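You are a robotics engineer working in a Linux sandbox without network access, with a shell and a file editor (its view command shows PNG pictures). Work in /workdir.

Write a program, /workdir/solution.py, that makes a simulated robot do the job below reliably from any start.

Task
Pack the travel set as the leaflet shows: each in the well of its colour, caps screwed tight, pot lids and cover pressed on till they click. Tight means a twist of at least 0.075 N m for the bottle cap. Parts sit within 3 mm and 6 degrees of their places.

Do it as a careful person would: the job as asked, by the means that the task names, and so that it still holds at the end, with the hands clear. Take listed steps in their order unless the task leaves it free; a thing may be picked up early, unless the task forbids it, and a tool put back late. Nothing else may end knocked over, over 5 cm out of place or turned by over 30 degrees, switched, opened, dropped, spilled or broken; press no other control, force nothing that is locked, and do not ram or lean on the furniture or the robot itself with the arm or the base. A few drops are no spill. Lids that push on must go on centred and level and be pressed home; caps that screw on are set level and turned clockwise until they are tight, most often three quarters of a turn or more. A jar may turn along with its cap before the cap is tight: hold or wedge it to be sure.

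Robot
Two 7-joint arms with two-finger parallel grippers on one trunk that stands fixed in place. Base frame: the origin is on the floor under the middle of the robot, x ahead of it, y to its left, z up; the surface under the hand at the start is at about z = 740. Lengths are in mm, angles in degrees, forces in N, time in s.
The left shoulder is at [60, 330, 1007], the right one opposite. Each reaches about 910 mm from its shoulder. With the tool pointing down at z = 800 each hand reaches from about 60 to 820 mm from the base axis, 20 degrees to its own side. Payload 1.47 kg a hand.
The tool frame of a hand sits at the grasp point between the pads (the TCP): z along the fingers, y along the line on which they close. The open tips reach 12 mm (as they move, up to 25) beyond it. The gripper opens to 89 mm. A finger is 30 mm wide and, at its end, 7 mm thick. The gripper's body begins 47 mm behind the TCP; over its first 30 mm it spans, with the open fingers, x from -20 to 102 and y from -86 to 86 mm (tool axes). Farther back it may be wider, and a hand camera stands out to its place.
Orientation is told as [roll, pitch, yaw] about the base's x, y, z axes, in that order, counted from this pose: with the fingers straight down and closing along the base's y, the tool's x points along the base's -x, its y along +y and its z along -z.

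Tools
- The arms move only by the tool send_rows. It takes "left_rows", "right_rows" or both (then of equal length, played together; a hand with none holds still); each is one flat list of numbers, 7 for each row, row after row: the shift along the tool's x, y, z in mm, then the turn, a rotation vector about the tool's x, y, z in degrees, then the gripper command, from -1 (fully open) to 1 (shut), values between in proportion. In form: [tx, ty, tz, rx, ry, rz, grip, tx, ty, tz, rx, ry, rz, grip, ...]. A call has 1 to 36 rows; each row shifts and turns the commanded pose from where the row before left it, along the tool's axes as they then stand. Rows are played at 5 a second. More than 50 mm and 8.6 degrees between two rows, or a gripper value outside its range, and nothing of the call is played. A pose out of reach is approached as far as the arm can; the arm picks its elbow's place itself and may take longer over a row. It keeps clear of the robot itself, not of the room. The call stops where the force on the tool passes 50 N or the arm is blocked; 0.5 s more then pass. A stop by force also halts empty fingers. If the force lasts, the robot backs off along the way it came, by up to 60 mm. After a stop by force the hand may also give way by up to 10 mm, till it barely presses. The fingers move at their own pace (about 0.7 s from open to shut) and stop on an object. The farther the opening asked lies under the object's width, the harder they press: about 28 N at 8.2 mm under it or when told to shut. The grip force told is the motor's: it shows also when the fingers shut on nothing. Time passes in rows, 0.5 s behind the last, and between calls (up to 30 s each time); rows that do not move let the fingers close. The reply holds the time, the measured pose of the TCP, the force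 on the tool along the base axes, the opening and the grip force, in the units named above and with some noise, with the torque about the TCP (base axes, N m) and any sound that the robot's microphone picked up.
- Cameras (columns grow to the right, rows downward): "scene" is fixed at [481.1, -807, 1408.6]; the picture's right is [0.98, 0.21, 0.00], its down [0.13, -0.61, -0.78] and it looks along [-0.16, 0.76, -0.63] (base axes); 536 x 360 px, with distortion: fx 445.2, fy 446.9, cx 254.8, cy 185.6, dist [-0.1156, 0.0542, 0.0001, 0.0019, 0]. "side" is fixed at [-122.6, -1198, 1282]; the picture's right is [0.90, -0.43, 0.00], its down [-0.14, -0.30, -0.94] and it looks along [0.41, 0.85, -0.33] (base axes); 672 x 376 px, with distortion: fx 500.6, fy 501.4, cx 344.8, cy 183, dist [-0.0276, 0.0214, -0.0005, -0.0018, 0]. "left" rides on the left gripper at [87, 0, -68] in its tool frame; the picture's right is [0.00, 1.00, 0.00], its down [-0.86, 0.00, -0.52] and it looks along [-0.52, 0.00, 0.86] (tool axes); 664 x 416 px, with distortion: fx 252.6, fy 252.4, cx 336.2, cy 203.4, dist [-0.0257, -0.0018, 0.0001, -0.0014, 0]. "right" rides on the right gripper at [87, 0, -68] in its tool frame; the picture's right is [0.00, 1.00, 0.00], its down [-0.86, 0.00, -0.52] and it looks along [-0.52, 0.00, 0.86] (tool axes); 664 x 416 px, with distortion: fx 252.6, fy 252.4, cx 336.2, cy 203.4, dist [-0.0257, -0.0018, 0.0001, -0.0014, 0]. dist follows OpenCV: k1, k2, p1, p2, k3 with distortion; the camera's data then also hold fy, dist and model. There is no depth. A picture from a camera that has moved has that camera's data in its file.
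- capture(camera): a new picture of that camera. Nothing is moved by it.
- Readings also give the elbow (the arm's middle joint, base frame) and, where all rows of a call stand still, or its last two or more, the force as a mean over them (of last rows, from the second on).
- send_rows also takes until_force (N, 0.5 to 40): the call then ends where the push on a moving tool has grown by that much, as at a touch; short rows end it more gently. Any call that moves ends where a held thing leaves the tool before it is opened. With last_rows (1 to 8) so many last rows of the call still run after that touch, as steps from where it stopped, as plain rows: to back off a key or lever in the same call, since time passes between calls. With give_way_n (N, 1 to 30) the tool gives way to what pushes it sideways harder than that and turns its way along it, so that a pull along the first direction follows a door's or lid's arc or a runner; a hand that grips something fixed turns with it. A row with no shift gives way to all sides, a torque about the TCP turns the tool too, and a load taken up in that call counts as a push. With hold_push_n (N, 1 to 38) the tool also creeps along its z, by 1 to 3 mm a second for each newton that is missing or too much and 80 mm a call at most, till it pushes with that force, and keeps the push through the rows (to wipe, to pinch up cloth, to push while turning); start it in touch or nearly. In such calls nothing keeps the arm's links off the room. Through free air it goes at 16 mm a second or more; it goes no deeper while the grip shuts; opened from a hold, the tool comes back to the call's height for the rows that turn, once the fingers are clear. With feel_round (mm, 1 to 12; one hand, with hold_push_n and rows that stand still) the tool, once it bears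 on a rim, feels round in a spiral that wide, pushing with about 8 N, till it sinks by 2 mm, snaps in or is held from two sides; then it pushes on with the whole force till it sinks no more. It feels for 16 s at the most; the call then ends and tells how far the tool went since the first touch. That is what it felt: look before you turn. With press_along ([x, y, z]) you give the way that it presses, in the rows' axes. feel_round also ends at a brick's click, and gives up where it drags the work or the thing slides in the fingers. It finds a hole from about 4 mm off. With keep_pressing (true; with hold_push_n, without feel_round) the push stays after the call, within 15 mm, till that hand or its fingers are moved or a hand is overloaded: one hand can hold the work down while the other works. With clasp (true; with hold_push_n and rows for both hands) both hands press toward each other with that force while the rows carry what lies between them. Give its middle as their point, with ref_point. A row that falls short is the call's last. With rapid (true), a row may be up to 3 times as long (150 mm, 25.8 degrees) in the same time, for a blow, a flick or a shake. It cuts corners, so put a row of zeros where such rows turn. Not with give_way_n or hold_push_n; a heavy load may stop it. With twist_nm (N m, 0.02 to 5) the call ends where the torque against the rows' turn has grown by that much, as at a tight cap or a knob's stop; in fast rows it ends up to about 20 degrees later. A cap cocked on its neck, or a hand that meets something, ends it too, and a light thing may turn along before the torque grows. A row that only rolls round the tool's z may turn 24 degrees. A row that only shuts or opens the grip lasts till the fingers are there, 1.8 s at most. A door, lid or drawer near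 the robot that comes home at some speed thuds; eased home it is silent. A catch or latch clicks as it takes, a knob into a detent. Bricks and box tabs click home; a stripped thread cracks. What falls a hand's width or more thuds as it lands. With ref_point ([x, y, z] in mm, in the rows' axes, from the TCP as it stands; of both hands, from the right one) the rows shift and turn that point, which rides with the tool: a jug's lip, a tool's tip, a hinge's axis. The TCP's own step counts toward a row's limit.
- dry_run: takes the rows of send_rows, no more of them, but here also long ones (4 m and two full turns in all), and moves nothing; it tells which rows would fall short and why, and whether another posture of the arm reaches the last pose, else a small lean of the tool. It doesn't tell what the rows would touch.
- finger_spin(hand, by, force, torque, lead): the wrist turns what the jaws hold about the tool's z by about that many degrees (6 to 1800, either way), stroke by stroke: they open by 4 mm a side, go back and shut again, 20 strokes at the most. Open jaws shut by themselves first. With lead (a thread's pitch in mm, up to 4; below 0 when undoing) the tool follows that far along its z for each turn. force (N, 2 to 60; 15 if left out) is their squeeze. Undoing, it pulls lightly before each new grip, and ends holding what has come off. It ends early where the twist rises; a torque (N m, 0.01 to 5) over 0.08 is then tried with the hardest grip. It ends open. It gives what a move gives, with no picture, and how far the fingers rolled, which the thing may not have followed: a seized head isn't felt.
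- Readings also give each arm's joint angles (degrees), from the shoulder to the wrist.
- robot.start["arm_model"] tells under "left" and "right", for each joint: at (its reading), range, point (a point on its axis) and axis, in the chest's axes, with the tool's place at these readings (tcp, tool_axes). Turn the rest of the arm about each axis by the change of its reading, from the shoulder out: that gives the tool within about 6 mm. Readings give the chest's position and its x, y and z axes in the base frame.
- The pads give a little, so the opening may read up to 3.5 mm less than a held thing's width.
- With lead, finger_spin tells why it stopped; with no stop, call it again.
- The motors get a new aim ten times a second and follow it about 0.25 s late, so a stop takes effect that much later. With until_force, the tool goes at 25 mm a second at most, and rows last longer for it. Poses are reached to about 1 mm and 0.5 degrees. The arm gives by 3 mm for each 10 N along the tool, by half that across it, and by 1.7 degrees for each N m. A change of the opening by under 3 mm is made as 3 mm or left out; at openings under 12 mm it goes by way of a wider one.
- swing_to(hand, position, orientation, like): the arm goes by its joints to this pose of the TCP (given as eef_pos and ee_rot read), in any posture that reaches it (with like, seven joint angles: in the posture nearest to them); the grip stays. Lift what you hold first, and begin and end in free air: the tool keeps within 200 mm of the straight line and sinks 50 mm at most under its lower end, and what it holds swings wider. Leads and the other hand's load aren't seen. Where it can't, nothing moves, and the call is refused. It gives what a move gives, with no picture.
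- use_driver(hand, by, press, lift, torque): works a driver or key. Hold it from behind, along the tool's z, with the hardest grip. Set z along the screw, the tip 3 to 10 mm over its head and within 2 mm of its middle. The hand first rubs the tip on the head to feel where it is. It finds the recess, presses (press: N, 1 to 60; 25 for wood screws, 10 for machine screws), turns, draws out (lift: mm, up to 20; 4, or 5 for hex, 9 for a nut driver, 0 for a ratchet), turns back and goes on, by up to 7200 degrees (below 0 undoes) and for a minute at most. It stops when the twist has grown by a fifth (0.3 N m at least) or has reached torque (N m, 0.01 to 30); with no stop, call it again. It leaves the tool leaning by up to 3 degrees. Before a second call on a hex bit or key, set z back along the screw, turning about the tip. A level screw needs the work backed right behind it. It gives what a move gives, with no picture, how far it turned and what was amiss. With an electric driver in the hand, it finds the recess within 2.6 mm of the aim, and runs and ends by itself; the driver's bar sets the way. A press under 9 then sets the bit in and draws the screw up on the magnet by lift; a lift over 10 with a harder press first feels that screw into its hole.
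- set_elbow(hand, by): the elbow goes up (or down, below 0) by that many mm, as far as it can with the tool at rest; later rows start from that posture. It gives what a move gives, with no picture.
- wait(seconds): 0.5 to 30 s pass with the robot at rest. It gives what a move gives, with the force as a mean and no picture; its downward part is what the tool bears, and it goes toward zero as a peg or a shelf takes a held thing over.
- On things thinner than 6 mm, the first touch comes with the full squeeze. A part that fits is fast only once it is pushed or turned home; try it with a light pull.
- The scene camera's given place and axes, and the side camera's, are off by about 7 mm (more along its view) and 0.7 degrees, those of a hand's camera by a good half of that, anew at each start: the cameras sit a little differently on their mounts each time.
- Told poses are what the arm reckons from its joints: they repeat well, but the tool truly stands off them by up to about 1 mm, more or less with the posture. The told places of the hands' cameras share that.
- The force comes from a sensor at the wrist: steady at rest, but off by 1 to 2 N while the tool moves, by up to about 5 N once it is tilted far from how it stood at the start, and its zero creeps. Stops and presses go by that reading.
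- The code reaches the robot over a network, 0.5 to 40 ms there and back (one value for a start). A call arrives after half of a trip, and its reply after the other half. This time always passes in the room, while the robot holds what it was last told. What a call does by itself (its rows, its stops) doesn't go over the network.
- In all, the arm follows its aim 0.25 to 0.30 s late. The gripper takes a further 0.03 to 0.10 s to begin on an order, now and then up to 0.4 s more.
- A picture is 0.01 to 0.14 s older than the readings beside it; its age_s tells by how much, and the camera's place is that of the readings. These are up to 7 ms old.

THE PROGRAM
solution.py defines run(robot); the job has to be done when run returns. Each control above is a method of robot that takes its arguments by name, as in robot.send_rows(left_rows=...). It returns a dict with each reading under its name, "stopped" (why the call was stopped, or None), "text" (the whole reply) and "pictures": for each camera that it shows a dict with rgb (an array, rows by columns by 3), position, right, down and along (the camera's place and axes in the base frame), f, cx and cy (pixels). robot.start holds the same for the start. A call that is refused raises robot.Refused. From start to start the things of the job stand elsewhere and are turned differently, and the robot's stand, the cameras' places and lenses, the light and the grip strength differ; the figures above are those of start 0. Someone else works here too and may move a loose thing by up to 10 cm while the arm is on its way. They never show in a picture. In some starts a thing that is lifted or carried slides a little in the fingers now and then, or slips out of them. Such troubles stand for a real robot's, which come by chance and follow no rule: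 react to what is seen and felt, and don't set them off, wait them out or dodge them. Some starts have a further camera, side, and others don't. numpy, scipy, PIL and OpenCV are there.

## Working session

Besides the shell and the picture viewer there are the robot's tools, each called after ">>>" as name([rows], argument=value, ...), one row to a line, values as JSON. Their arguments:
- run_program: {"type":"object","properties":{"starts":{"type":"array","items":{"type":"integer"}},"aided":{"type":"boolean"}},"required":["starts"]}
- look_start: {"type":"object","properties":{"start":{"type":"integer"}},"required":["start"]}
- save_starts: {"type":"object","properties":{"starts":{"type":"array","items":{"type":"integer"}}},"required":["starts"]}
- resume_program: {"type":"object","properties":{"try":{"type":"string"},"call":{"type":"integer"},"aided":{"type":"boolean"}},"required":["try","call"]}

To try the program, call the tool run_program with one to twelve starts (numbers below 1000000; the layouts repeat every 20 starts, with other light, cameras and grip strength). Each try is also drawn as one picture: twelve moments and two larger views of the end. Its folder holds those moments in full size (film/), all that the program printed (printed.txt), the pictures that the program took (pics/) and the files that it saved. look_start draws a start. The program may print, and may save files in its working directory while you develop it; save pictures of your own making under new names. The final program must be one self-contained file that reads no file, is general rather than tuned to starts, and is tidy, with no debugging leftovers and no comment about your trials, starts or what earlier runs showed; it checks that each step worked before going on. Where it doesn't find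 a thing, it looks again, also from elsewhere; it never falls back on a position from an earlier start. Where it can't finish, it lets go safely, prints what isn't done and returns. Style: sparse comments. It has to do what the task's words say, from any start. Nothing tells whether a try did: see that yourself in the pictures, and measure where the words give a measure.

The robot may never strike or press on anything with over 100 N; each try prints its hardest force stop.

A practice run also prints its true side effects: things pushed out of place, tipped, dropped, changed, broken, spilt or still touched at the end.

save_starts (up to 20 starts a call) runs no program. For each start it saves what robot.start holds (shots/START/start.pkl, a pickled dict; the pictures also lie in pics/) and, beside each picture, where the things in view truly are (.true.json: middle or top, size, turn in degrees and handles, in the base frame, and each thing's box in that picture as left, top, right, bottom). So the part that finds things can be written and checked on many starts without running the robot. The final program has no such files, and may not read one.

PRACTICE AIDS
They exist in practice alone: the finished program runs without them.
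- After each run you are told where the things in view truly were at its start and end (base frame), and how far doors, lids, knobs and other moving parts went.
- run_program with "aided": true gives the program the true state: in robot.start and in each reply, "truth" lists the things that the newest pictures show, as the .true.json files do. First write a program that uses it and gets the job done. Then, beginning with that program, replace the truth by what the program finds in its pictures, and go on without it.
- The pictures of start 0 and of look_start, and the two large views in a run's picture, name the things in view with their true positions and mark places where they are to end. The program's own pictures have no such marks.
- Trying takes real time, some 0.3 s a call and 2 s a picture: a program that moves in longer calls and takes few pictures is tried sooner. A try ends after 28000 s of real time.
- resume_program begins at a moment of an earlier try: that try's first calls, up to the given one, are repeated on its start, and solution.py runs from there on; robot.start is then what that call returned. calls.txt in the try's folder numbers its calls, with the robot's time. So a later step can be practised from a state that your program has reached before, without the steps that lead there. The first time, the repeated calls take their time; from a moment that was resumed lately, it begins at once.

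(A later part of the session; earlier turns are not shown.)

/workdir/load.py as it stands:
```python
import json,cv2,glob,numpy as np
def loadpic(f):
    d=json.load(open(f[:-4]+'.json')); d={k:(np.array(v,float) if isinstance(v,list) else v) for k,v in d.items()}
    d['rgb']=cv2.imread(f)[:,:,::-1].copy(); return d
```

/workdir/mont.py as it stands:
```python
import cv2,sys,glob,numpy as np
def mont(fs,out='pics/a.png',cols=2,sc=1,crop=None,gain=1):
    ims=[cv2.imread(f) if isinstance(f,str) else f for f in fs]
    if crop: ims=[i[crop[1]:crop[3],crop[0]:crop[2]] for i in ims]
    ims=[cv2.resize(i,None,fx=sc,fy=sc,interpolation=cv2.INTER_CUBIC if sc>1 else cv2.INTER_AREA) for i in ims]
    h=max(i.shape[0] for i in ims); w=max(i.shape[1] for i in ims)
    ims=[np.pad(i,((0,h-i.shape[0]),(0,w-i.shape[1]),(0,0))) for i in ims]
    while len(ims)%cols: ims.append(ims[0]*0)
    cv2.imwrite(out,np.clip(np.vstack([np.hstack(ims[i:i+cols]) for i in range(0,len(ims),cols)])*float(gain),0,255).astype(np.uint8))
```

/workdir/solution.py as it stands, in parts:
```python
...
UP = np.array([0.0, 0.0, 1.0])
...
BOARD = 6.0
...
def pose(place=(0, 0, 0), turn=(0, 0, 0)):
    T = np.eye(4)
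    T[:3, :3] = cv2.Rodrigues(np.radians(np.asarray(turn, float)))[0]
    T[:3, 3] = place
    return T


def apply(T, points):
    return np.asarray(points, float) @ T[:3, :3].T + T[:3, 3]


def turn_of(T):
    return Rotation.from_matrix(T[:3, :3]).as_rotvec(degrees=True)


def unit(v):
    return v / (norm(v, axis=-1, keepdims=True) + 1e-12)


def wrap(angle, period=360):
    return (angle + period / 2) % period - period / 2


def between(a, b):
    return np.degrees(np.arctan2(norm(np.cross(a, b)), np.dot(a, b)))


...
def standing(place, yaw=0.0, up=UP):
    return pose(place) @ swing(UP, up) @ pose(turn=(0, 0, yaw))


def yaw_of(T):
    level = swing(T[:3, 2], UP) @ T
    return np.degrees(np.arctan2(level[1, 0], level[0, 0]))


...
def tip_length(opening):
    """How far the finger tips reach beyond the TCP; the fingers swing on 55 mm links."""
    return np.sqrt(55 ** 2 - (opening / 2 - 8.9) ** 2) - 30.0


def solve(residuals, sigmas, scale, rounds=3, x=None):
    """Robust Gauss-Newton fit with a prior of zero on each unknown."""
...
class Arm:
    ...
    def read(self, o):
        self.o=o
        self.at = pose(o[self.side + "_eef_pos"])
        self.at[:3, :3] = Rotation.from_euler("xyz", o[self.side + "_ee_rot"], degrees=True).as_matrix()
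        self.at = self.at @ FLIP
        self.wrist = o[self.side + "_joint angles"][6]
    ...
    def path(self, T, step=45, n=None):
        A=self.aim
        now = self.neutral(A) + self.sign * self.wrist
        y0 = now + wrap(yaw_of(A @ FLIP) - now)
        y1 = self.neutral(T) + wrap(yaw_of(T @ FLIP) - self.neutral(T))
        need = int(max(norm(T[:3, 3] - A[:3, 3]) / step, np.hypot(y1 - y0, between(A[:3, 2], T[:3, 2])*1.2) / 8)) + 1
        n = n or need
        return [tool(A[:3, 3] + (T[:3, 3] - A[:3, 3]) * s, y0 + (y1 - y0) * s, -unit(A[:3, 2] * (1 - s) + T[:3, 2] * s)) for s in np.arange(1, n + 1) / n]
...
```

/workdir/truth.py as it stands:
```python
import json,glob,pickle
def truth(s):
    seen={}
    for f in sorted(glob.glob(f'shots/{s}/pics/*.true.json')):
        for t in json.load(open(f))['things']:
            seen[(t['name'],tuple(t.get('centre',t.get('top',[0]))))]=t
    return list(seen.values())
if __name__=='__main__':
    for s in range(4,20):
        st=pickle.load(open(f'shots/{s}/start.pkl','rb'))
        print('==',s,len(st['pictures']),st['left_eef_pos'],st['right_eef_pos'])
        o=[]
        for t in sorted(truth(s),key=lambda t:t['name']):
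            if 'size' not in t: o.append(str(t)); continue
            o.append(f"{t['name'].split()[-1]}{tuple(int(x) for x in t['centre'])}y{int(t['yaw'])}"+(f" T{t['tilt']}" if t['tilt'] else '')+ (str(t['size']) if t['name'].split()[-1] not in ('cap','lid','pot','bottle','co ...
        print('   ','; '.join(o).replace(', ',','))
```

View /workdir/pics/a.png

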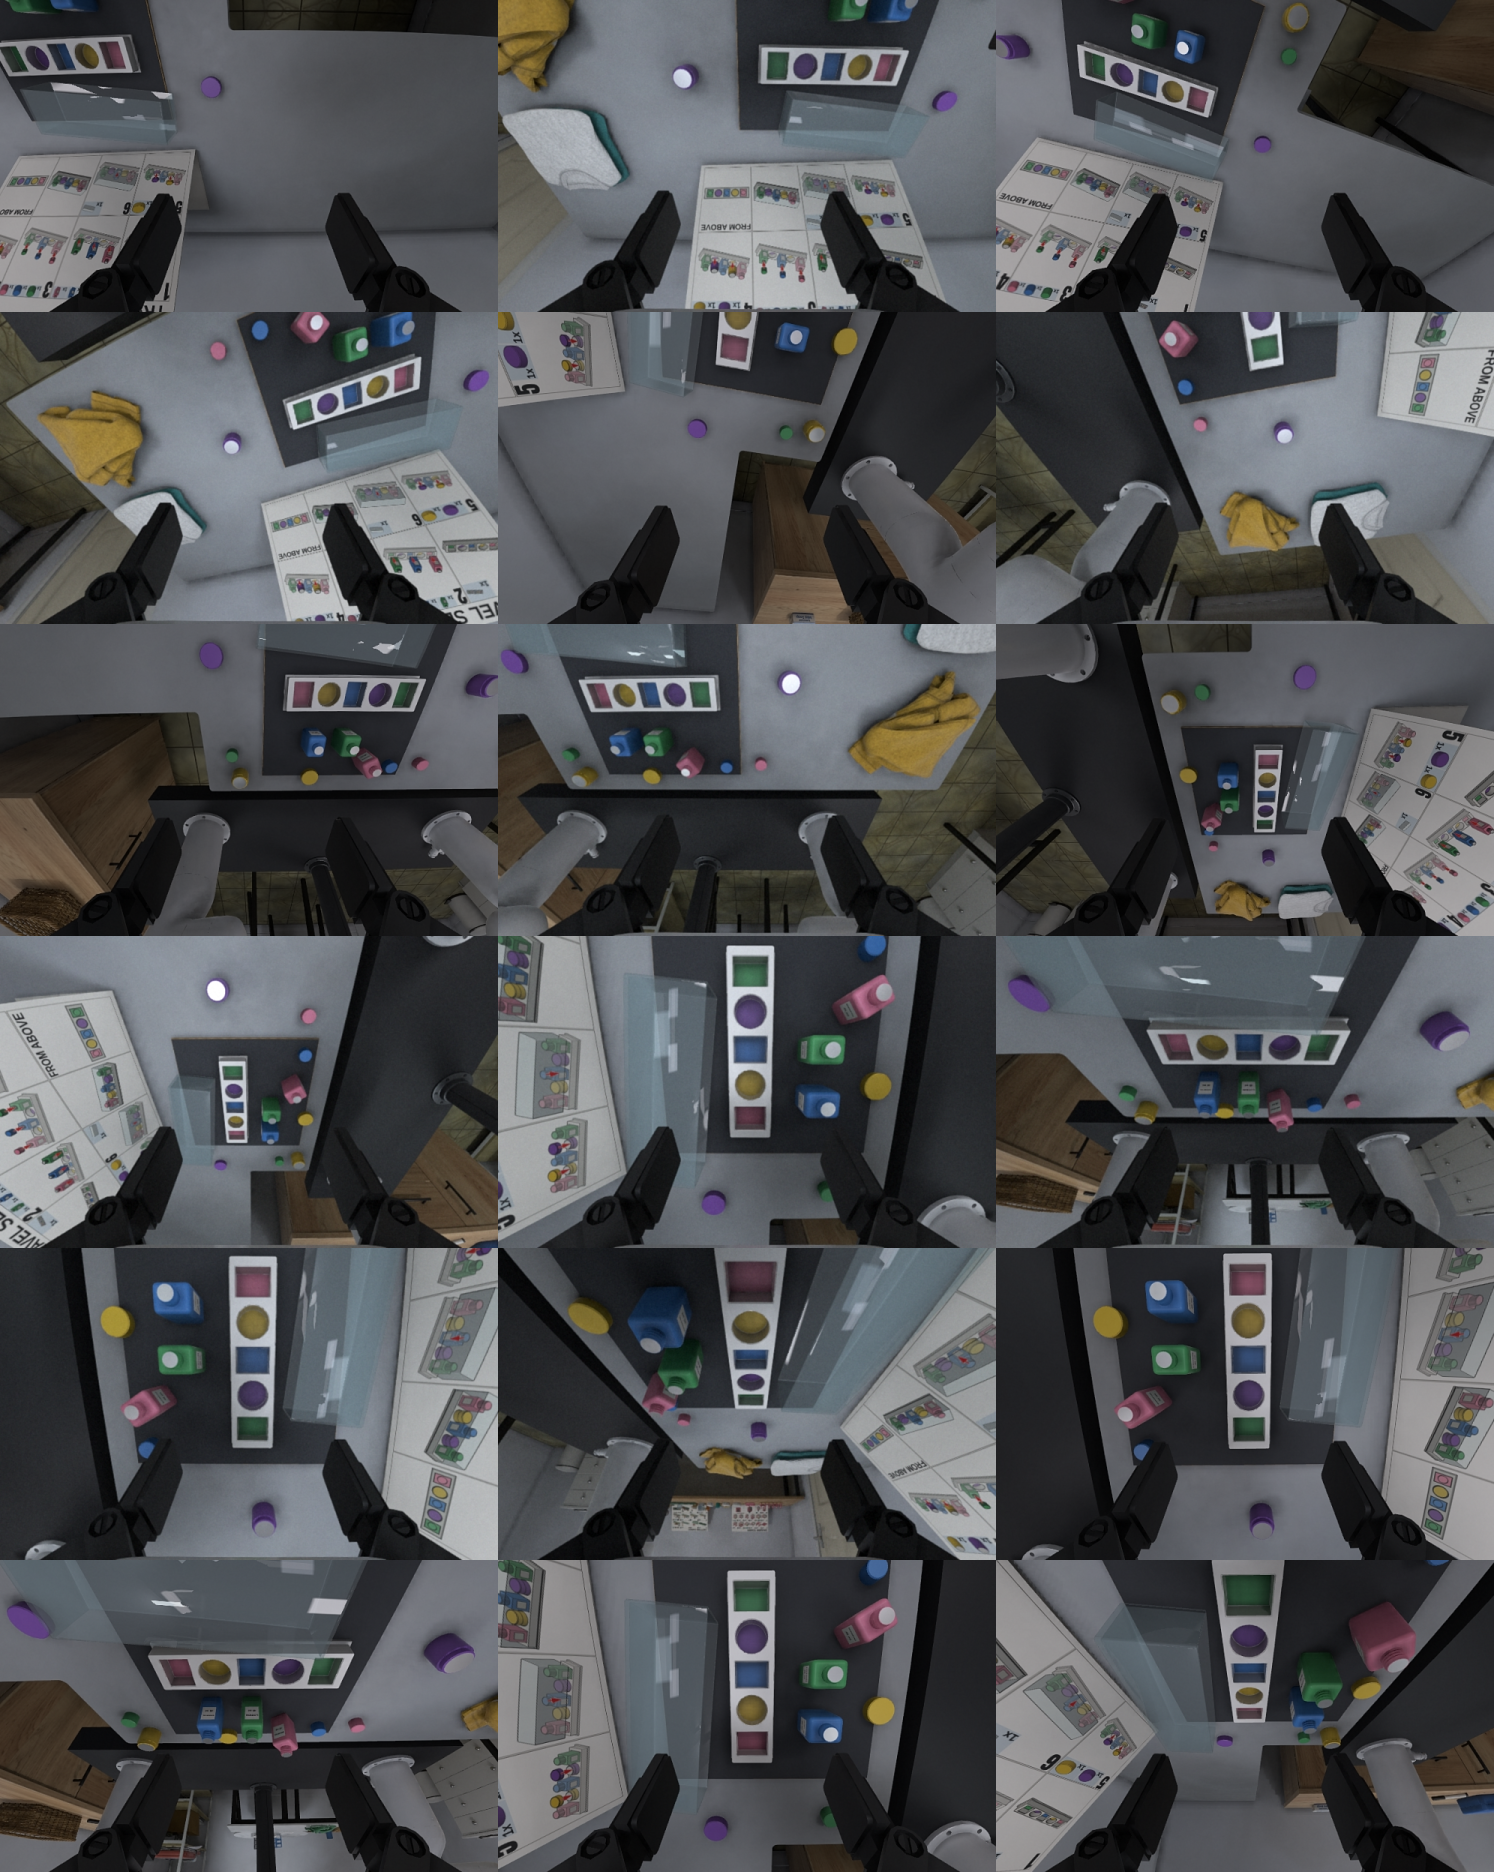

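```bash
cd /workdir && cat > src/b_vision.py <<'E'


# ---- shapes, each with its origin in the middle of its underside

def ring(radius, z, n=48):
    a = np.arange(n) * 2 * np.pi / n
    return np.c_[radius * np.cos(a), radius * np.sin(a), np.full(n, float(z))]


def drum(radius, low, high, edge=0.8):
    return np.vstack([ring(radius - edge, low), ring(radius, low + edge),
                      ring(radius, high - edge), ring(radius - edge, high)])


def box(xs, ys, zs):
    return np.array([[x, y, z] for x in xs for y in ys for z in zs], float)


def rounded_box(half_x, half_y, height, r):
    layers = []
    for a in np.radians([0, 30, 60, 90]):
        for z in (r - r * np.sin(a), height - r + r * np.sin(a)):
            points = ring(r * np.cos(a) + 0.01, z, 20)
            points[:, :2] += np.sign(points[:, :2].round(6)) * [half_x - r, half_y - r]
            layers.append(points)
    return np.vstack(layers)


@dataclass
class Shape:
    name: str
    pieces: list
    height: float
    width: float
    foil: float = 0.0


BOTTLE = Shape("bottle", [rounded_box(15, 19, 56, 4), drum(8.75, 55, 68, 0.3)], 68, 38, 7.75)
POT = Shape("pot", [drum(18, 0, 27, 1.2), drum(15.5, 26, 35, 0.5)], 35, 36, 14.25)
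CAP = Shape("cap", [drum(12.5, 0, 17)], 17, 25)
LID = Shape("lid", [drum(18, 0, 12)], 12, 36)
COVER = Shape("cover", [box((-115, 115), (-29, 29), (0, 81))], 81, 58)
CASE = Shape("case", [box((-115, 115), (-29, 29), (0, 24))], 24, 58)
WELL_PITCH = 42.8
WELL_FLOOR = 6.0
HUES = {"pink": 10, "yellow": 78, "green": 165, "blue": -115, "purple": -60}


def case_edges():
    """Points on the edges of the case's white top, with their normals away from the white."""
    def rectangle(a, b):
        along, across = np.arange(2.5 - a, a - 2.4, 3), np.arange(2.5 - b, b - 2.4, 3)
        rows = [[t, s * b, 0, s] for s in (-1, 1) for t in along] + [[s * a, t, s, 0] for s in (-1, 1) for t in across]
        return np.array(rows, float)

    edges = [rectangle(111.9, 25.9)]
    for i in range(-2, 3):
        circle = ring(1, 0, 36)[:, :2]
        well = np.c_[circle * 18.55, circle] if i % 2 else rectangle(15.6, 19.65)
        edges.append(well * [1, 1, -1, -1] + [i * WELL_PITCH, 0, 0, 0])
    edges = np.vstack(edges)
    return np.c_[edges[:, :2], np.full(len(edges), 24.0)], np.c_[edges[:, 2:], np.zeros(len(edges))]


CASE_POINTS, CASE_NORMALS = case_edges()


def hand_pieces(opening):
    """Convex pieces that enclose the fingers and their links, in the tool frame."""
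    half, tip = opening / 2, tip_length(opening)
    pieces = []
    for s in (-1, 1):
        pieces.append(np.vstack([box((-15, 15), (s * half, s * (half + 7)), (tip,)),
                                 box((-15, 15), (s * half, s * (half + 13)), (tip - 9, tip - 45))]))
        pieces.append(np.vstack([box((-18, 18), (s * half, s * (half + 22)), (tip - 38,)),
                                 box((-18, 18), (s * 8, s * (half + 45)), (tip - 72,))]))
    return pieces


# ---- pictures

class Camera:
    def __init__(self):
        self.mount = np.eye(4)
        self.white = np.ones(3, np.float32)


def sample(image, uv):
    uv = np.asarray(uv, np.float32)
    if not uv.size:
        return np.zeros(uv.shape[:-1] + image.shape[2:], image.dtype)
    grid = uv.reshape(len(uv), -1, 2)
    values = cv2.remap(image, grid, None, cv2.INTER_LINEAR, borderMode=cv2.BORDER_CONSTANT)
    return values.reshape(uv.shape[:-1] + image.shape[2:])


def chroma(rgb):
    r, g, b = np.moveaxis(rgb, -1, 0)
    return (r - g) / 2 ** 0.5, (r + g - 2 * b) / 6 ** 0.5


class View:
    def __init__(self, picture, camera, hand, opening):
        self.camera, self.raw = camera, np.asarray(picture["rgb"])
        self.told = pose(picture["position"])
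        axes = np.stack([picture["right"], picture["down"], picture["along"]], 1)
        self.told[:3, :3] = Rotation.from_matrix(axes).as_matrix()
        self.focal = np.array([picture["f"], picture.get("fy", picture["f"])])
        self.centre = np.array([picture["cx"], picture["cy"]])
        self.dist = picture.get("dist", np.zeros(5))
        self.hand, self.cache = hand, {}
        self.free = np.zeros(self.raw.shape[:2], np.uint8)
        self.free[3:-32, 3:-3] = 1
        for piece in hand_pieces(opening):
            self.paint(self.free, apply(hand, piece), 0, 5)

    @property
    def eye(self):
        return (self.told @ self.camera.mount)[:3, 3]

    def project(self, points, mount=None):
        T = self.told @ (self.camera.mount if mount is None else mount)
        q = (points - T[:3, 3]) @ T[:3, :3]
        depth = np.maximum(q[..., 2], 1)
        x, y = q[..., 0] / depth, q[..., 1] / depth
        k1, k2, p1, p2, k3 = self.dist
        r = np.minimum(x * x + y * y, 4)
        gain = 1 + r * (k1 + r * (k2 + r * k3))
        return np.stack([x * gain + 2 * p1 * x * y + p2 * (r + 2 * x * x),
                         y * gain + p1 * (r + 2 * y * y) + 2 * p2 * x * y], -1) * self.focal + self.centre

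    def pixels_per_mm(self, point):
        return self.focal[0] / max((point - self.eye) @ self.told[:3, 2], 30)

    def paint(self, image, points, value, margin):
        hull = cv2.convexHull(np.clip(self.project(points), -5000, 5000).round().astype(np.int32))
        cv2.fillConvexPoly(image, hull, value)
        cv2.polylines(image, [hull], True, value, margin)

    def clear_of(self, things, point=None):
        """Where the picture is hidden neither by the hand nor by those things that stand before a point."""
        free = self.free.copy()
        for shape, T in things:
            if point is None or norm(T[:2, 3] - self.eye[:2]) < norm(point[:2] - self.eye[:2]) or T[2, 3] > point[2]:
                for piece in shape.pieces:
                    self.paint(free, apply(T, piece), 0, 6)
        return free

    def layer(self, name):
        key = (name, *self.camera.white)
        if key not in self.cache:
            self.cache[key] = self.make_layer(name).astype(np.float32)
        return self.cache[key]

    def make_layer(self, name):
        rgb = self.raw / self.camera.white
        if name == "white":
            return rgb.min(2)
        if name == "light":
            return rgb.mean(2) + 8
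        if name == "glass":
            soft = cv2.GaussianBlur(rgb, (0, 0), 0.8)
            share = (soft[..., 1] - soft[..., 0]) / (soft.mean(2) + 25)
            return np.clip(share, 0, 0.12) * 500
        a, b = chroma(rgb)
        if name == "vivid":
            return np.hypot(a, b) / self.layer("light")
        c, s = np.cos(np.radians(HUES[name])), np.sin(np.radians(HUES[name]))
        return np.maximum(a * c + b * s - abs(b * c - a * s), 0)

    def share(self, colour):
        return np.clip((self.layer(colour) / self.layer("light") - 0.12) / 0.1, 0, 1)

    def outline(self, points, spacing=2.5):
        """Points along the outline of a convex piece, and the outward normals in the picture."""
        uv = self.project(points)
        order = cv2.convexHull(uv.astype(np.float32), returnPoints=False)[:, 0]
        order = np.r_[order, order[0]]
        run = np.r_[0, np.cumsum(norm(np.diff(uv[order], axis=0), axis=1))]
        stations = np.linspace(0, run[-1], int(np.clip(run[-1] / spacing, 16, 220)), endpoint=False)

        def at(s):
            return np.stack([np.interp(s % (run[-1] + 1e-9), run, points[order, i]) for i in range(3)], 1)

        tangent = unit(self.project(at(stations + 1)) - self.project(at(stations - 1)))
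        return at(stations), np.c_[tangent[:, 1], -tangent[:, 0]], uv[order]

    def falling_edges(self, layer, uv, normals, reach, width=1):
        """How far along each normal the layer falls most steeply, and by how much."""
        steps = np.arange(-reach - 1, reach + 1.01, 0.5)
        line = uv[:, None] + normals[:, None] * steps[None, :, None]
        side = np.c_[-normals[:, 1], normals[:, 0]][:, None]
        profile = np.mean([sample(self.layer(layer), line + side * k) for k in range(-width, width + 1)], 0)
        fall = profile[:, :-2] - profile[:, 2:]
        near = fall * (1 - 0.4 * (steps[1:-1] / reach) ** 2)
        k, i = np.clip(np.argmax(near, 1), 1, fall.shape[1] - 2), np.arange(len(uv))
        a, b, c = fall[i, k - 1], fall[i, k], fall[i, k + 1]
        return steps[k + 1] + 0.5 * np.clip((a - c) / np.minimum(2 * (a - 2 * b + c), -1e-6), -1, 1), b


@dataclass
class Edges:
    """Edges found in one view for points of a shape, out of all the points that should have shown."""
    view: View
    points: np.ndarray
    normals: np.ndarray
    found: np.ndarray
    expected: int

    def errors(self, T, mount=None):
        return np.sum(self.view.project(apply(T, self.points), mount) * self.normals, 1) - self.found


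def gather(view, T, world, normals, layer, reach, free, least, width=1, keep=None):
    uv = view.project(world)
    shown = sample(free, uv) > 0
    if keep is not None:
        shown &= keep(uv, normals)
    world, uv, normals = world[shown], uv[shown], normals[shown]
    offset, fall = view.falling_edges(layer, uv, normals, reach, width) if len(uv) else (np.zeros(0), np.zeros(0))
    good = (fall > least) & (abs(offset) < reach)
    good &= sample(free, uv + normals * offset[:, None]) > 0
    return Edges(view, apply(inv(T), world[good]), normals[good],
                 (np.sum(uv * normals, 1) + offset)[good], len(uv))


def top_edges(view, T, reach, free):
    world = apply(T, CASE_POINTS)
    uv = view.project(world)
    tangent = unit(view.project(world + np.cross(CASE_NORMALS, UP) @ T[:3, :3].T * 0.1) - uv)
    normals = np.c_[-tangent[:, 1], tangent[:, 0]]
    normals *= np.sign(np.sum((view.project(world + CASE_NORMALS @ T[:3, :3].T * 0.1) - uv) * normals, 1))[:, None]
    return [gather(view, T, world, normals, "white", reach, free, 8)]


def part_edges(view, shape, colour, T, reach, free):
    outlines = [view.outline(apply(T, piece)) for piece in shape.pieces]
    share = view.share(colour)

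    def not_behind_another(uv, normals):
        inside = uv - normals * 2
        return (sample(view.layer("vivid"), inside) < 0.25) | (sample(share, inside) > 0.3)

    sets = []
    for i, (world, normals, _) in enumerate(outlines):
        keep = np.ones(len(world), bool)
        for _, _, hull in outlines[:i] + outlines[i + 1:]:
            hull = hull.astype(np.float32)
            keep &= [cv2.pointPolygonTest(hull, tuple(p), True) < -1.5 for p in view.project(world)]
        if shape.foil:
            keep &= apply(inv(T), world)[:, 2] < shape.height - 2
        sets.append(gather(view, T, world[keep], normals[keep], colour, reach, free, 2.0, keep=not_behind_another))
    lid = apply(T, (0, 0, shape.height))
    if shape.foil and unit(view.eye - lid) @ T[:3, 2] > 0.3:
        world, normals, _ = view.outline(apply(T, ring(shape.foil, shape.height)))
        sets.append(gather(view, T, world, normals, "white", reach, free, 8))
    return sets


def cover_edges(view, T, reach, free):
    corners = COVER.pieces[0]
    ribs = [np.linspace(a, b, 2) for a in corners for b in corners if np.count_nonzero(a - b) == 1]
    world, normals, _ = view.outline(apply(T, np.vstack(ribs)), 4)
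    inside = (view.project(world) - view.centre) / view.focal

    def on_plain_ground(uv, normals):
        return sum(sample(view.layer("vivid"), uv + normals * k) > 0.25 for k in (-4, 0, 4)) == 0

    near = norm(inside, axis=1) < 1.6
    return [gather(view, T, world[near], normals[near], "glass", reach, free, 2.0, 3, on_plain_ground)]


@dataclass
class Fit:
    T: np.ndarray
    score: float
    count: int

    @property
    def good(self):
        return self.score > 0.6 and self.count >= 25


def fit(shape, colour, views, T, sigmas, reaches=(6, 3, 2), others=(), axes=None):
    """Moves a shape till its edges lie on those in the views.

    The sigmas say how far it may shift along and turn about the axes (of the base, if none are given);
    the reaches are those of the search for edges in each round, in mm.
    """
    middle = apply(T, (0, 0, shape.height / 2))
    frame = pose(middle) if axes is None else np.block([[axes[:3, :3], middle[:, None]], [np.zeros(3), 1]])
    local = inv(frame) @ T
    views = [v for v in views if (middle - v.eye) @ v.told[:3, 2] > 40]
    masks = [v.clear_of(others, None if shape is CASE else middle) for v in views]

    def placed(x):
        return frame @ pose(x[:3], x[3:]) @ local

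    x, errors, expected = np.zeros(6), np.zeros(0), 0
    for reach in reaches:
        sets = []
        for view, free in zip(views, masks):
            pixels = float(np.clip(np.round(reach * view.pixels_per_mm(middle)), 2, 24))
            if shape is CASE:
                sets += top_edges(view, placed(x), pixels, free)
            elif shape is COVER:
                sets += cover_edges(view, placed(x), pixels + 1, free)
            else:
                sets += part_edges(view, shape, colour, placed(x), pixels, free)
        expected = sum(s.expected for s in sets)
        sets = [s for s in sets if len(s.found)]
        if sum(len(s.found) for s in sets) < 8:
            return Fit(T, 0.0, 0)
        x, errors = solve(lambda y: np.concatenate([s.errors(placed(y)) for s in sets]),
                          sigmas, max(reach / 2, 1.0), x=x)
    count = int(np.sum(abs(errors) < 1.3))
    return Fit(placed(x), count / expected, count)


def calibrate(camera, views, case):
    """Finds how the camera really sits on its mount, from views of the case. Gives the case's pose."""
    x = np.zeros(12)

    def unpack(y):
        return case @ pose(y[:3], y[3:6]), pose(y[6:9], y[9:])

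    for reach in (10, 6, 3, 2):
        T, camera.mount = unpack(x)
        sets = [s for v in views for s in top_edges(v, T, reach, v.free)]
        x, errors = solve(lambda y: np.concatenate([s.errors(*unpack(y)) for s in sets]),
                          [10, 10, 0.1, 0.02, 0.02, 5] + [5] * 3 + [1] * 3, reach / 3, 4, x)
    T, camera.mount = unpack(x)
    count = int(np.sum(abs(errors) < 1))
    return Fit(T, count / max(sum(s.expected for s in sets), 1), count)


def balance(camera, views, case):
    """Takes the case's top for white."""
    spots = apply(case, [[x, y, 24] for x in np.arange(-105, 106, 5) for y in (-23, 23)])
    values = []
    for view in views:
        uv = view.project(spots)
        values.append(sample(view.raw, uv)[sample(view.free, uv) > 0])
    values = np.vstack(values).astype(float)
    values = values[(values.max(1) < 250) & (values.min(1) > 0.7 * np.median(values))]
    if len(values) > 20:
        camera.white = np.median(values / values.mean(1, keepdims=True), 0).astype(np.float32)


def well_colours(views, case):
    colours = []
    for i in range(-2, 3):
        spots = apply(case, box(i * WELL_PITCH + np.arange(-9, 10, 3), np.arange(-9, 10, 3), (WELL_FLOOR,)))
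        colours.append(max(HUES, key=lambda c: sum(sample(v.share(c) * v.free, v.project(spots)).sum() for v in views)))
    return colours


# ---- searching the table

GRID_STEP = 3.0
GRID = np.stack(np.meshgrid(np.arange(170, 720, GRID_STEP), np.arange(-520, 460, GRID_STEP), indexing="ij"), -1)


def plan_view(views, image_of, heights):
    """For each spot of the table, the mean of what the views show at those heights over it."""
    total, seen = np.zeros(GRID.shape[:2], np.float32), np.zeros(GRID.shape[:2], np.float32)
    for view in views:
        image = (image_of(view) * view.free).astype(np.float32)
        for z in heights:
            uv = view.project(np.dstack([GRID, np.full(GRID.shape[:2], z)]))
            total += sample(image, uv)
            seen += sample(view.free.astype(np.float32), uv)
    return total / np.maximum(seen, 0.5), seen / len(heights)


def stamp(paint, yaw, half=135):
    """A template in the grid's scale; paint gives its value from the coordinates along and across."""
    a = np.arange(-half, half + 1, GRID_STEP)
    x, y = np.meshgrid(a, a, indexing="ij")
    c, s = np.cos(np.radians(yaw)), np.sin(np.radians(yaw))
    return paint(x * c + y * s, y * c - x * s).astype(np.float32)


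def best_stamp(image, paint):
    best = (-np.inf, None, None)
    for yaw in range(-180, 0, 4):
        response = cv2.filter2D(image, -1, stamp(paint, yaw), borderType=cv2.BORDER_CONSTANT)
        i = np.unravel_index(np.argmax(response), response.shape)
        if response[i] > best[0]:
            best = (response[i], GRID[i], yaw)
    return best[1:]


def find_case(views, floor, others=()):
    def paint(u, v):
        top = (abs(u) < 112) & (abs(v) < 26)
        wells = top & (abs(wrap(u, WELL_PITCH)) < 16) & (abs(v) < 18)
        around = (abs(u) < 124) & (abs(v) < 38) & ~top
        return (top & ~wells) / np.sum(top & ~wells) - 0.5 * wells / wells.sum() - 0.5 * around / around.sum()

    image, _ = plan_view(views, lambda v: v.layer("white") / np.percentile(v.layer("white"), 90), (floor + 24,))
    place, yaw = best_stamp(image, paint)
    return fit(CASE, None, views, standing((*place, floor), yaw), [10, 10, 0.05, 0.01, 0.01, 5], (8, 5, 3, 2), others)


def lying(shape, place, heading):
    """A shape on its side, its top pointing toward the heading."""
    return (pose(place, (0, 0, heading + 90)) @ pose((0, 0, shape.width / 2), (90, 0, 0))
            @ pose((0, 0, -shape.height / 2)))


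def find_cover(views, floor, others=()):
    def paint(u, v):
        inside = (abs(u) < 115) & (abs(v) < 35)
        around = (abs(u) < 135) & (abs(v) < 65) & ~inside
        return inside / inside.sum() - 0.7 * around / around.sum()

    def glassy(view):
        return np.clip(view.layer("glass") / 20 - 0.8, 0, 1) * (view.layer("vivid") < 0.25)

    place, yaw = best_stamp(plan_view(views, glassy, (floor + 8, floor + 50))[0], paint)
    guesses = [standing((*place, floor), yaw), lying(COVER, (*place, floor), yaw + 90)]
    fits = [fit(COVER, None, views, T, [15, 15, 0.3, 0.1, 0.1, 8], (16, 12, 8, 5, 3), others) for T in guesses]
    return max(fits, key=lambda f: f.score)


def part_spots(views, colour, shape, taken, floor):
    """The likeliest places of a part, away from the things that are known."""
    heights = floor - BOARD / 2 + np.array([0.3, 0.7]) * (56 if shape is BOTTLE else shape.height)
    mean, seen = plan_view(views, lambda v: v.share(colour), heights)
    n = int(shape.width / GRID_STEP) | 1
    inner = cv2.blur(mean, (n - 2, n - 2))
    score = (inner - cv2.blur(mean, (2 * n + 3, 2 * n + 3))) * (seen >= min(len(views), 2) - 0.2)
    for other, T in taken:
        local = abs(apply(inv(T), np.dstack([GRID, np.full(score.shape, T[2, 3])])))
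        half = other.pieces[0].max(0) + 4
        score[(local[..., 0] < half[0]) & (local[..., 1] < half[1])] = 0
    spots = []
    while len(spots) < 3 and score.max() > 0.12:
        i = np.unravel_index(np.argmax(score), score.shape)
        spots.append(GRID[i])
        score[norm(GRID - GRID[i], axis=2) < 25] = 0
    return spots


LOOSE = [8, 8, 2, 8, 8, 30]


def find_part(views, shape, colour, taken, floor):
    best = Fit(np.eye(4), 0.0, 0)
    for spot in part_spots(views, colour, shape, taken, floor):
        place = (*spot, floor - BOARD / 2)
        for yaw in (0, 45, 90, 135) if shape is BOTTLE else (0,):
            found = fit(shape, colour, views, standing(place, yaw), [8, 8, 2, 0.3, 0.3, 30], (7, 4))
            if found.score > 0.3:
                found = fit(shape, colour, views, found.T, LOOSE, (4, 3, 2))
            if found.score > best.score:
                best = found
        if best.score > 0.8:
            break
    return best
E
cat > build.py <<'E'
import glob,sys
src=''.join(open(f).read() for f in sorted(glob.glob('src/[a-y]_*.py')))
open('lib.py','w').write(src)
if len(sys.argv)>1:
    open('solution.py','w').write(src+''.join('\n\n'+open(f).read() for f in sys.argv[1:] if f!='final'))
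E
cat > off.py <<'E'
import glob,json,time,os,re
from lib import *
from load import loadpic
from mont import mont
from truth import truth
_c=np.eye(4); _c[:3,3]=[87,0,-68]; _r=np.array([0,1,0.]); _a=unit(np.array([-.515,0,.857])); _c[:3,:3]=np.stack([_r,np.cross(_a,_r),_a],1)
def mkview(f,cams,opening=88.8):
    p=loadpic(f); side='left' if 'left' in os.path.basename(f) else 'right'
    T=np.eye(4); T[:3]=np.stack([p['right'],p['down'],p['along'],p['position']],1)
    v=View(p,cams[side],T@inv(_c),opening); v.name=os.path.basename(f)[:-4]; v.side=side; return v
def views(run,cams): return [mkview(f,cams) for f in sorted(glob.glob(f'runs/{run}/pics/*_left.png')+glob.glob(f'runs/{run}/pics/*_right.png'))]
def draw(v,items,sc=1,gain=1.3,free=False):
    im=np.clip(v.raw[:,:,::-1]*gain,0,255).astype(np.uint8)
    if free: im[v.free==0]=im[v.free==0]//2+np.uint8([60,0,0])
    im=cv2.resize(im,None,fx=sc,fy=sc,interpolation=cv2.INTER_CUBIC)
    for sh,T in items:
        if sh is CASE: P=[apply(T,CASE_POINTS)]
        else: P=[v.outline(apply(T,p))[0] for p in sh.pieces]+([apply(T,ring(sh.foil,sh.height,24))] if sh.foil else [])
        for u in v.project(np.vstack(P)):
            if abs(u).max()<3000: cv2.circle(im,tuple(((u+.5)*sc-.5).round().astype(int)),0 if sc<2 else 1,(0,0,255),-1)
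    return im
def desc(sh,T):
    return f"{apply(T,(0,0,sh.height/2)).round(1)} yaw {yaw_of(T):.1f} tilt {between(T[:3,2],UP):.1f}"
E
cat > v1.py <<'E'
from off import *
import sys
for run in sys.argv[1:]:
    cams={'left':Camera(),'right':Camera()}; vs=views(run,cams); tr=truth(int(run.split('start')[1])%20)
    def near(sh,T):
        c=apply(T,(0,0,sh.height/2)); t=min((t for t in tr if t['name'].endswith(sh.name)),key=lambda t:norm(c-t['centre']))
        return f"err {(c-t['centre']).round(1)} yaw {wrap(yaw_of(T)-t['yaw'],180) if sh in(BOTTLE,CASE,COVER) else 0:.1f} tilt {between(T[:3,2],UP):.1f}/{t['tilt']}"
    t=time.time(); c=find_case(vs[:10],746); print(run,'case',near(CASE,c.T),round(c.score,2),round(time.time()-t,1))
    for s in cams:
        w=[v for v in vs if v.side==s]; k=calibrate(cams[s],w,c.T); balance(cams[s],w,k.T)
        print(s,near(CASE,k.T),round(k.score,2),cams[s].mount[:3,3].round(1),turn_of(cams[s].mount).round(2),cams[s].white.round(2),round(time.time()-t,1))
    case=k.T; cols=well_colours(vs,case); print(cols)
    cv=find_cover(vs,746); print('cover',near(COVER,cv.T),round(cv.score,2),round(time.time()-t,1))
    items=[(CASE,case),(COVER,cv.T)]; 
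    for i,col in enumerate(cols):
        taken=[(CASE,case)]
        for sh in ((POT,LID) if i%2 else (BOTTLE,CAP)):
            f=find_part(vs,sh,col,taken,746); taken.append((sh,f.T)); items.append((sh,f.T))
            print(col,sh.name,near(sh,f.T),round(f.score,2),f.count,round(time.time()-t,1))
    mont([draw(vs[i],items,free=True) for i in (6,7,9,10)]+[cv2.cvtColor((vs[i].layer('glass')*4).astype(np.uint8),cv2.COLOR_GRAY2BGR) for i in (7,10)])
E
python build.py && python v1.py 011_start0 011_start2
```

```text
011_start0 case err [ 1.   0.4 -0. ] yaw -2.0 tilt 0.0/0 0.38 0.3
left err [ 1.1 -0.6 -0.3] yaw -0.4 tilt 0.0/0 0.95 [ 2.5 -1.4 -4.9] [-0.07 -0.12 -0.07] [0.95 1.02 1.04] 0.5
right err [-0.1 -0.2 -0.2] yaw -0.4 tilt 0.0/0 0.97 [2.8 4.  0.3] [-0.13 -0.05 -0.15] [0.96 1.01 1.04] 0.7
['pink', 'yellow', 'blue', 'purple', 'green']
cover err [ 16.9  -0.1 -13.6] yaw -1.6 tilt 90.1/0 0.31 2.3
pink bottle err [ 0.4 -0.4  1.1] yaw -1.0 tilt 1.1/0 0.8 654 4.2
pink cap err [ 0.9 -0.6  0.4] yaw 0.0 tilt 0.6/0 0.99 362 4.4
yellow pot err [0.4 0.2 1. ] yaw 0.0 tilt 1.0/0 0.94 681 5.0
yellow lid err [ 0.2  0.1 -0.3] yaw 0.0 tilt 0.6/0 0.97 262 5.2
blue bottle err [-0.   0.   0.4] yaw -1.6 tilt 0.3/0 0.89 1196 6.4
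blue cap err [ 0.5 -0.3  0.9] yaw 0.0 tilt 2.1/0 0.98 209 6.6
purple pot err [-0.   0.2  0.7] yaw 0.0 tilt 0.1/0 0.95 982 7.2
purple lid err [ 0.7 -0.6 -0.2] yaw 0.0 tilt 2.8/0 0.91 350 7.4
green bottle err [0.6 0.2 0.3] yaw -0.8 tilt 0.3/0 0.88 1104 8.6
green cap err [-0.3 -0.5 -0.1] yaw 0.0 tilt 1.7/0 0.93 399 8.8
011_start2 case err [ 0.5  0.2 -0. ] yaw 0.0 tilt 0.0/0 0.95 0.3
left err [ 0.1  0.9 -0.2] yaw 0.1 tilt 0.0/0 0.95 [ 0.1 -0.8  2.2] [-0.1  -0.15  0.24] [0.99 0.99 1.02] 0.5
right err [-0.1  1.1 -0.2] yaw -0.0 tilt 0.0/0 0.97 [-0.4 -1.2 -0.9] [-0.33  0.05 -0.19] [0.97 1.   1.03] 0.7
['pink', 'yellow', 'blue', 'purple', 'green']
cover err [-0.3  2.1 -1.1] yaw -0.4 tilt 90.1/90 0.63 1.9
pink bottle err [0.3 1.2 0.1] yaw 0.1 tilt 0.1/0 0.9 1013 3.2
pink cap err [-0.5  1.1 -0. ] yaw 0.0 tilt 0.7/0 1.0 217 3.3
yellow pot err [-0.2  0.4  1.3] yaw 0.0 tilt 2.2/0 0.99 404 3.9
yellow lid err [ 0.4  1.  -0.2] yaw 0.0 tilt 1.6/0 0.97 507 4.1
blue bottle err [0.2 0.8 0.2] yaw -0.5 tilt 0.3/0 0.9 1164 5.3
blue cap err [-0.   1.4 -0.2] yaw 0.0 tilt 1.7/0 0.94 289 5.5
purple pot err [-0.3  0.5  0.2] yaw 0.0 tilt 1.2/0 0.93 658 6.0
purple lid err [0.2 0.2 0.8] yaw 0.0 tilt 0.4/0 0.89 494 6.2
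green bottle err [0.1 1.  0.2] yaw -0.3 tilt 0.4/0 0.92 1096 7.4
green cap err [-0.2  0.8  1.2] yaw 0.0 tilt 1.0/0 0.94 238 7.6
```

View /workdir/pics/a.png

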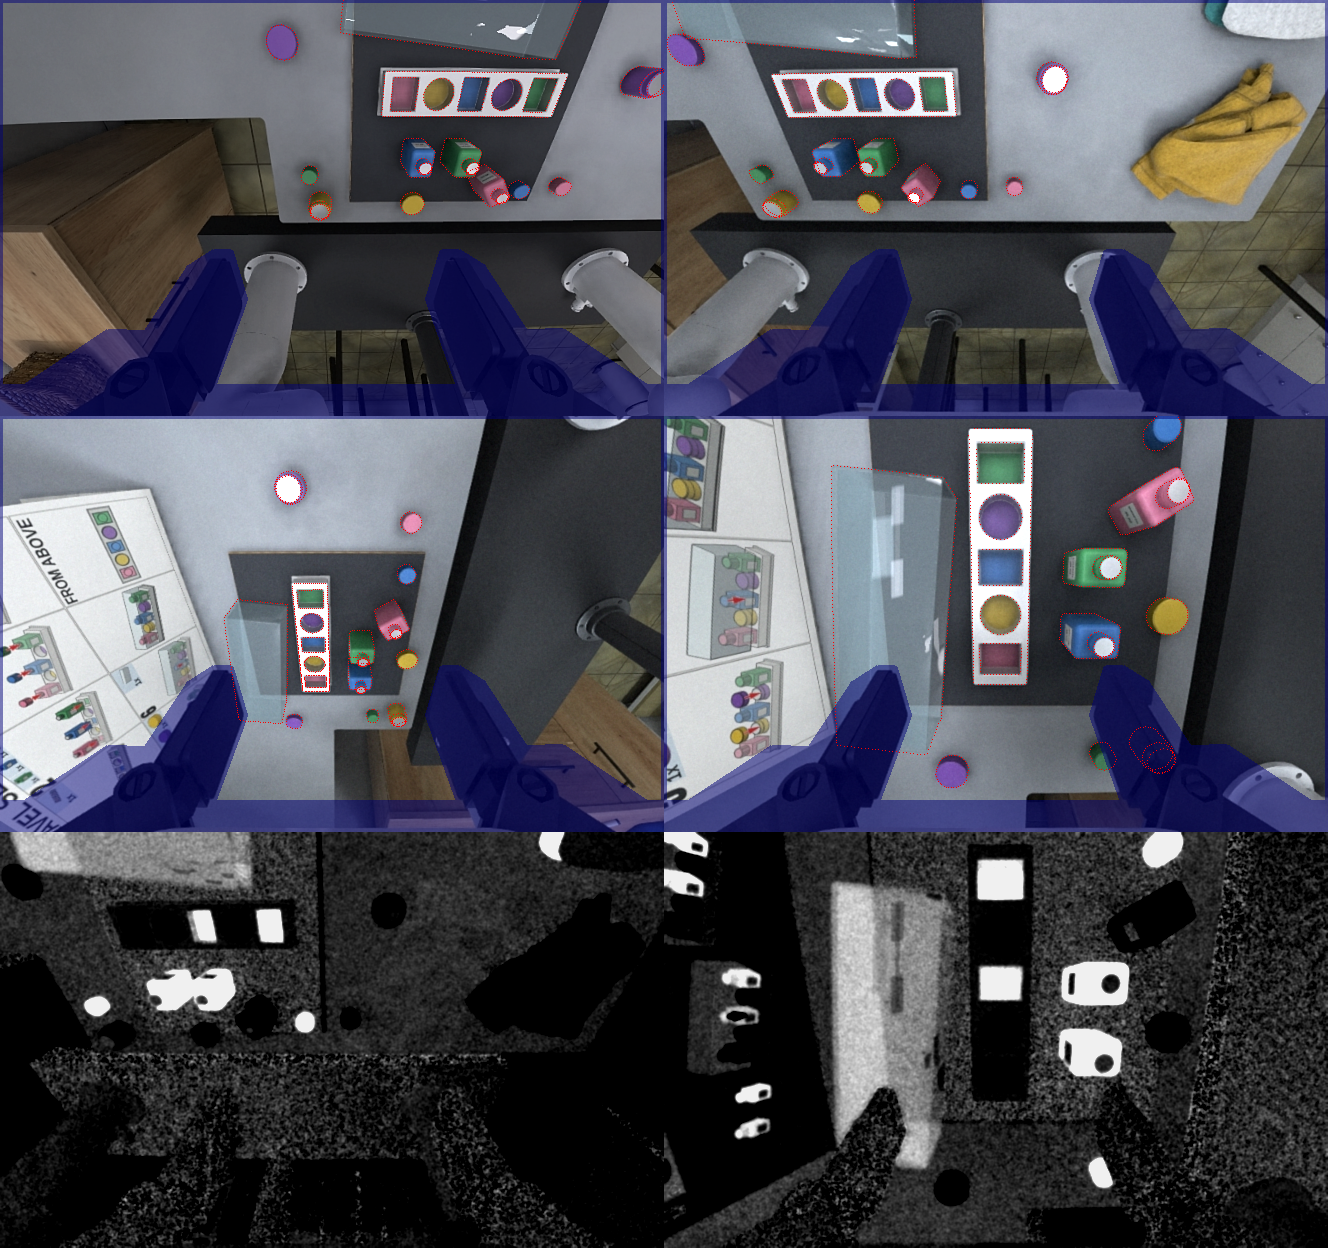

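```bash
cd /workdir && cat > v2.py <<'E'
from off import *
import sys
run=sys.argv[1]
cams={'left':Camera(),'right':Camera()}; vs=views(run,cams)
c=find_case(vs[:10],746)
for s in cams:
    w=[v for v in vs if v.side==s]; k=calibrate(cams[s],w,c.T); balance(cams[s],w,k.T)
T=standing([496,-117,746],-90.4)
for v in vs:
    f=fit(COVER,None,[v],T,[5,5,.1,.1,.1,3],(3,2)); print(v.name,desc(COVER,f.T),round(f.score,2),f.count)
f=fit(COVER,None,vs,T,[5,5,.1,.1,.1,3],(3,2)); print(desc(COVER,f.T),round(f.score,2),f.count)
g=lambda v:cv2.cvtColor((v.layer('glass')*4).astype(np.uint8),cv2.COLOR_GRAY2BGR)
mont([x for i in (1,10,14) for x in (draw(vs[i],[(COVER,T)]),g(vs[i]))])
E
python v2.py 011_start0
```

```text
000_left [ 495.9 -116.3  786.5] yaw -89.8 tilt 0.0 0.69 89
000_right [ 495.1 -117.7  786.5] yaw -90.6 tilt 0.0 0.74 81
002_left [ 495.6 -116.3  786.5] yaw -90.4 tilt 0.0 0.7 88
003_right [ 496.3 -117.1  786.5] yaw -91.4 tilt 0.0 0.7 87
005_left [ 495.8 -117.2  786.5] yaw -90.8 tilt 0.0 0.7 39
006_right [ 497.1 -116.1  786.5] yaw -91.4 tilt 0.0 0.84 42
009_left [ 498.  -116.1  786.5] yaw -90.6 tilt 0.0 0.65 55
010_right [ 497.2 -118.   786.5] yaw -90.2 tilt 0.0 0.81 65
012_left [ 497.2 -116.8  786.5] yaw -89.0 tilt 0.0 0.6 46
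013_right [ 496.2 -114.7  786.5] yaw -91.4 tilt 0.0 0.67 51
017_right [ 495.1 -117.6  786.5] yaw -90.4 tilt 0.0 0.73 109
020_right [ 496.5 -117.   786.3] yaw -90.5 tilt 0.0 0.71 71
022_right [ 495.4 -116.   786.5] yaw -90.2 tilt 0.0 0.63 92
025_right [ 495.6 -117.6  786.5] yaw -90.3 tilt 0.1 0.7 113
029_left [ 497.  -117.5  786.5] yaw -90.3 tilt 0.0 0.64 95
031_left [ 496.9 -117.1  786.3] yaw -90.5 tilt 0.0 0.71 78
034_left [ 496.5 -117.7  786.5] yaw -90.4 tilt 0.0 0.65 98
036_left [ 495.4 -116.4  786.5] yaw -90.3 tilt 0.0 0.72 113
[ 496.1 -116.9  786. ] yaw -90.5 tilt 0.1 0.6 1237
```

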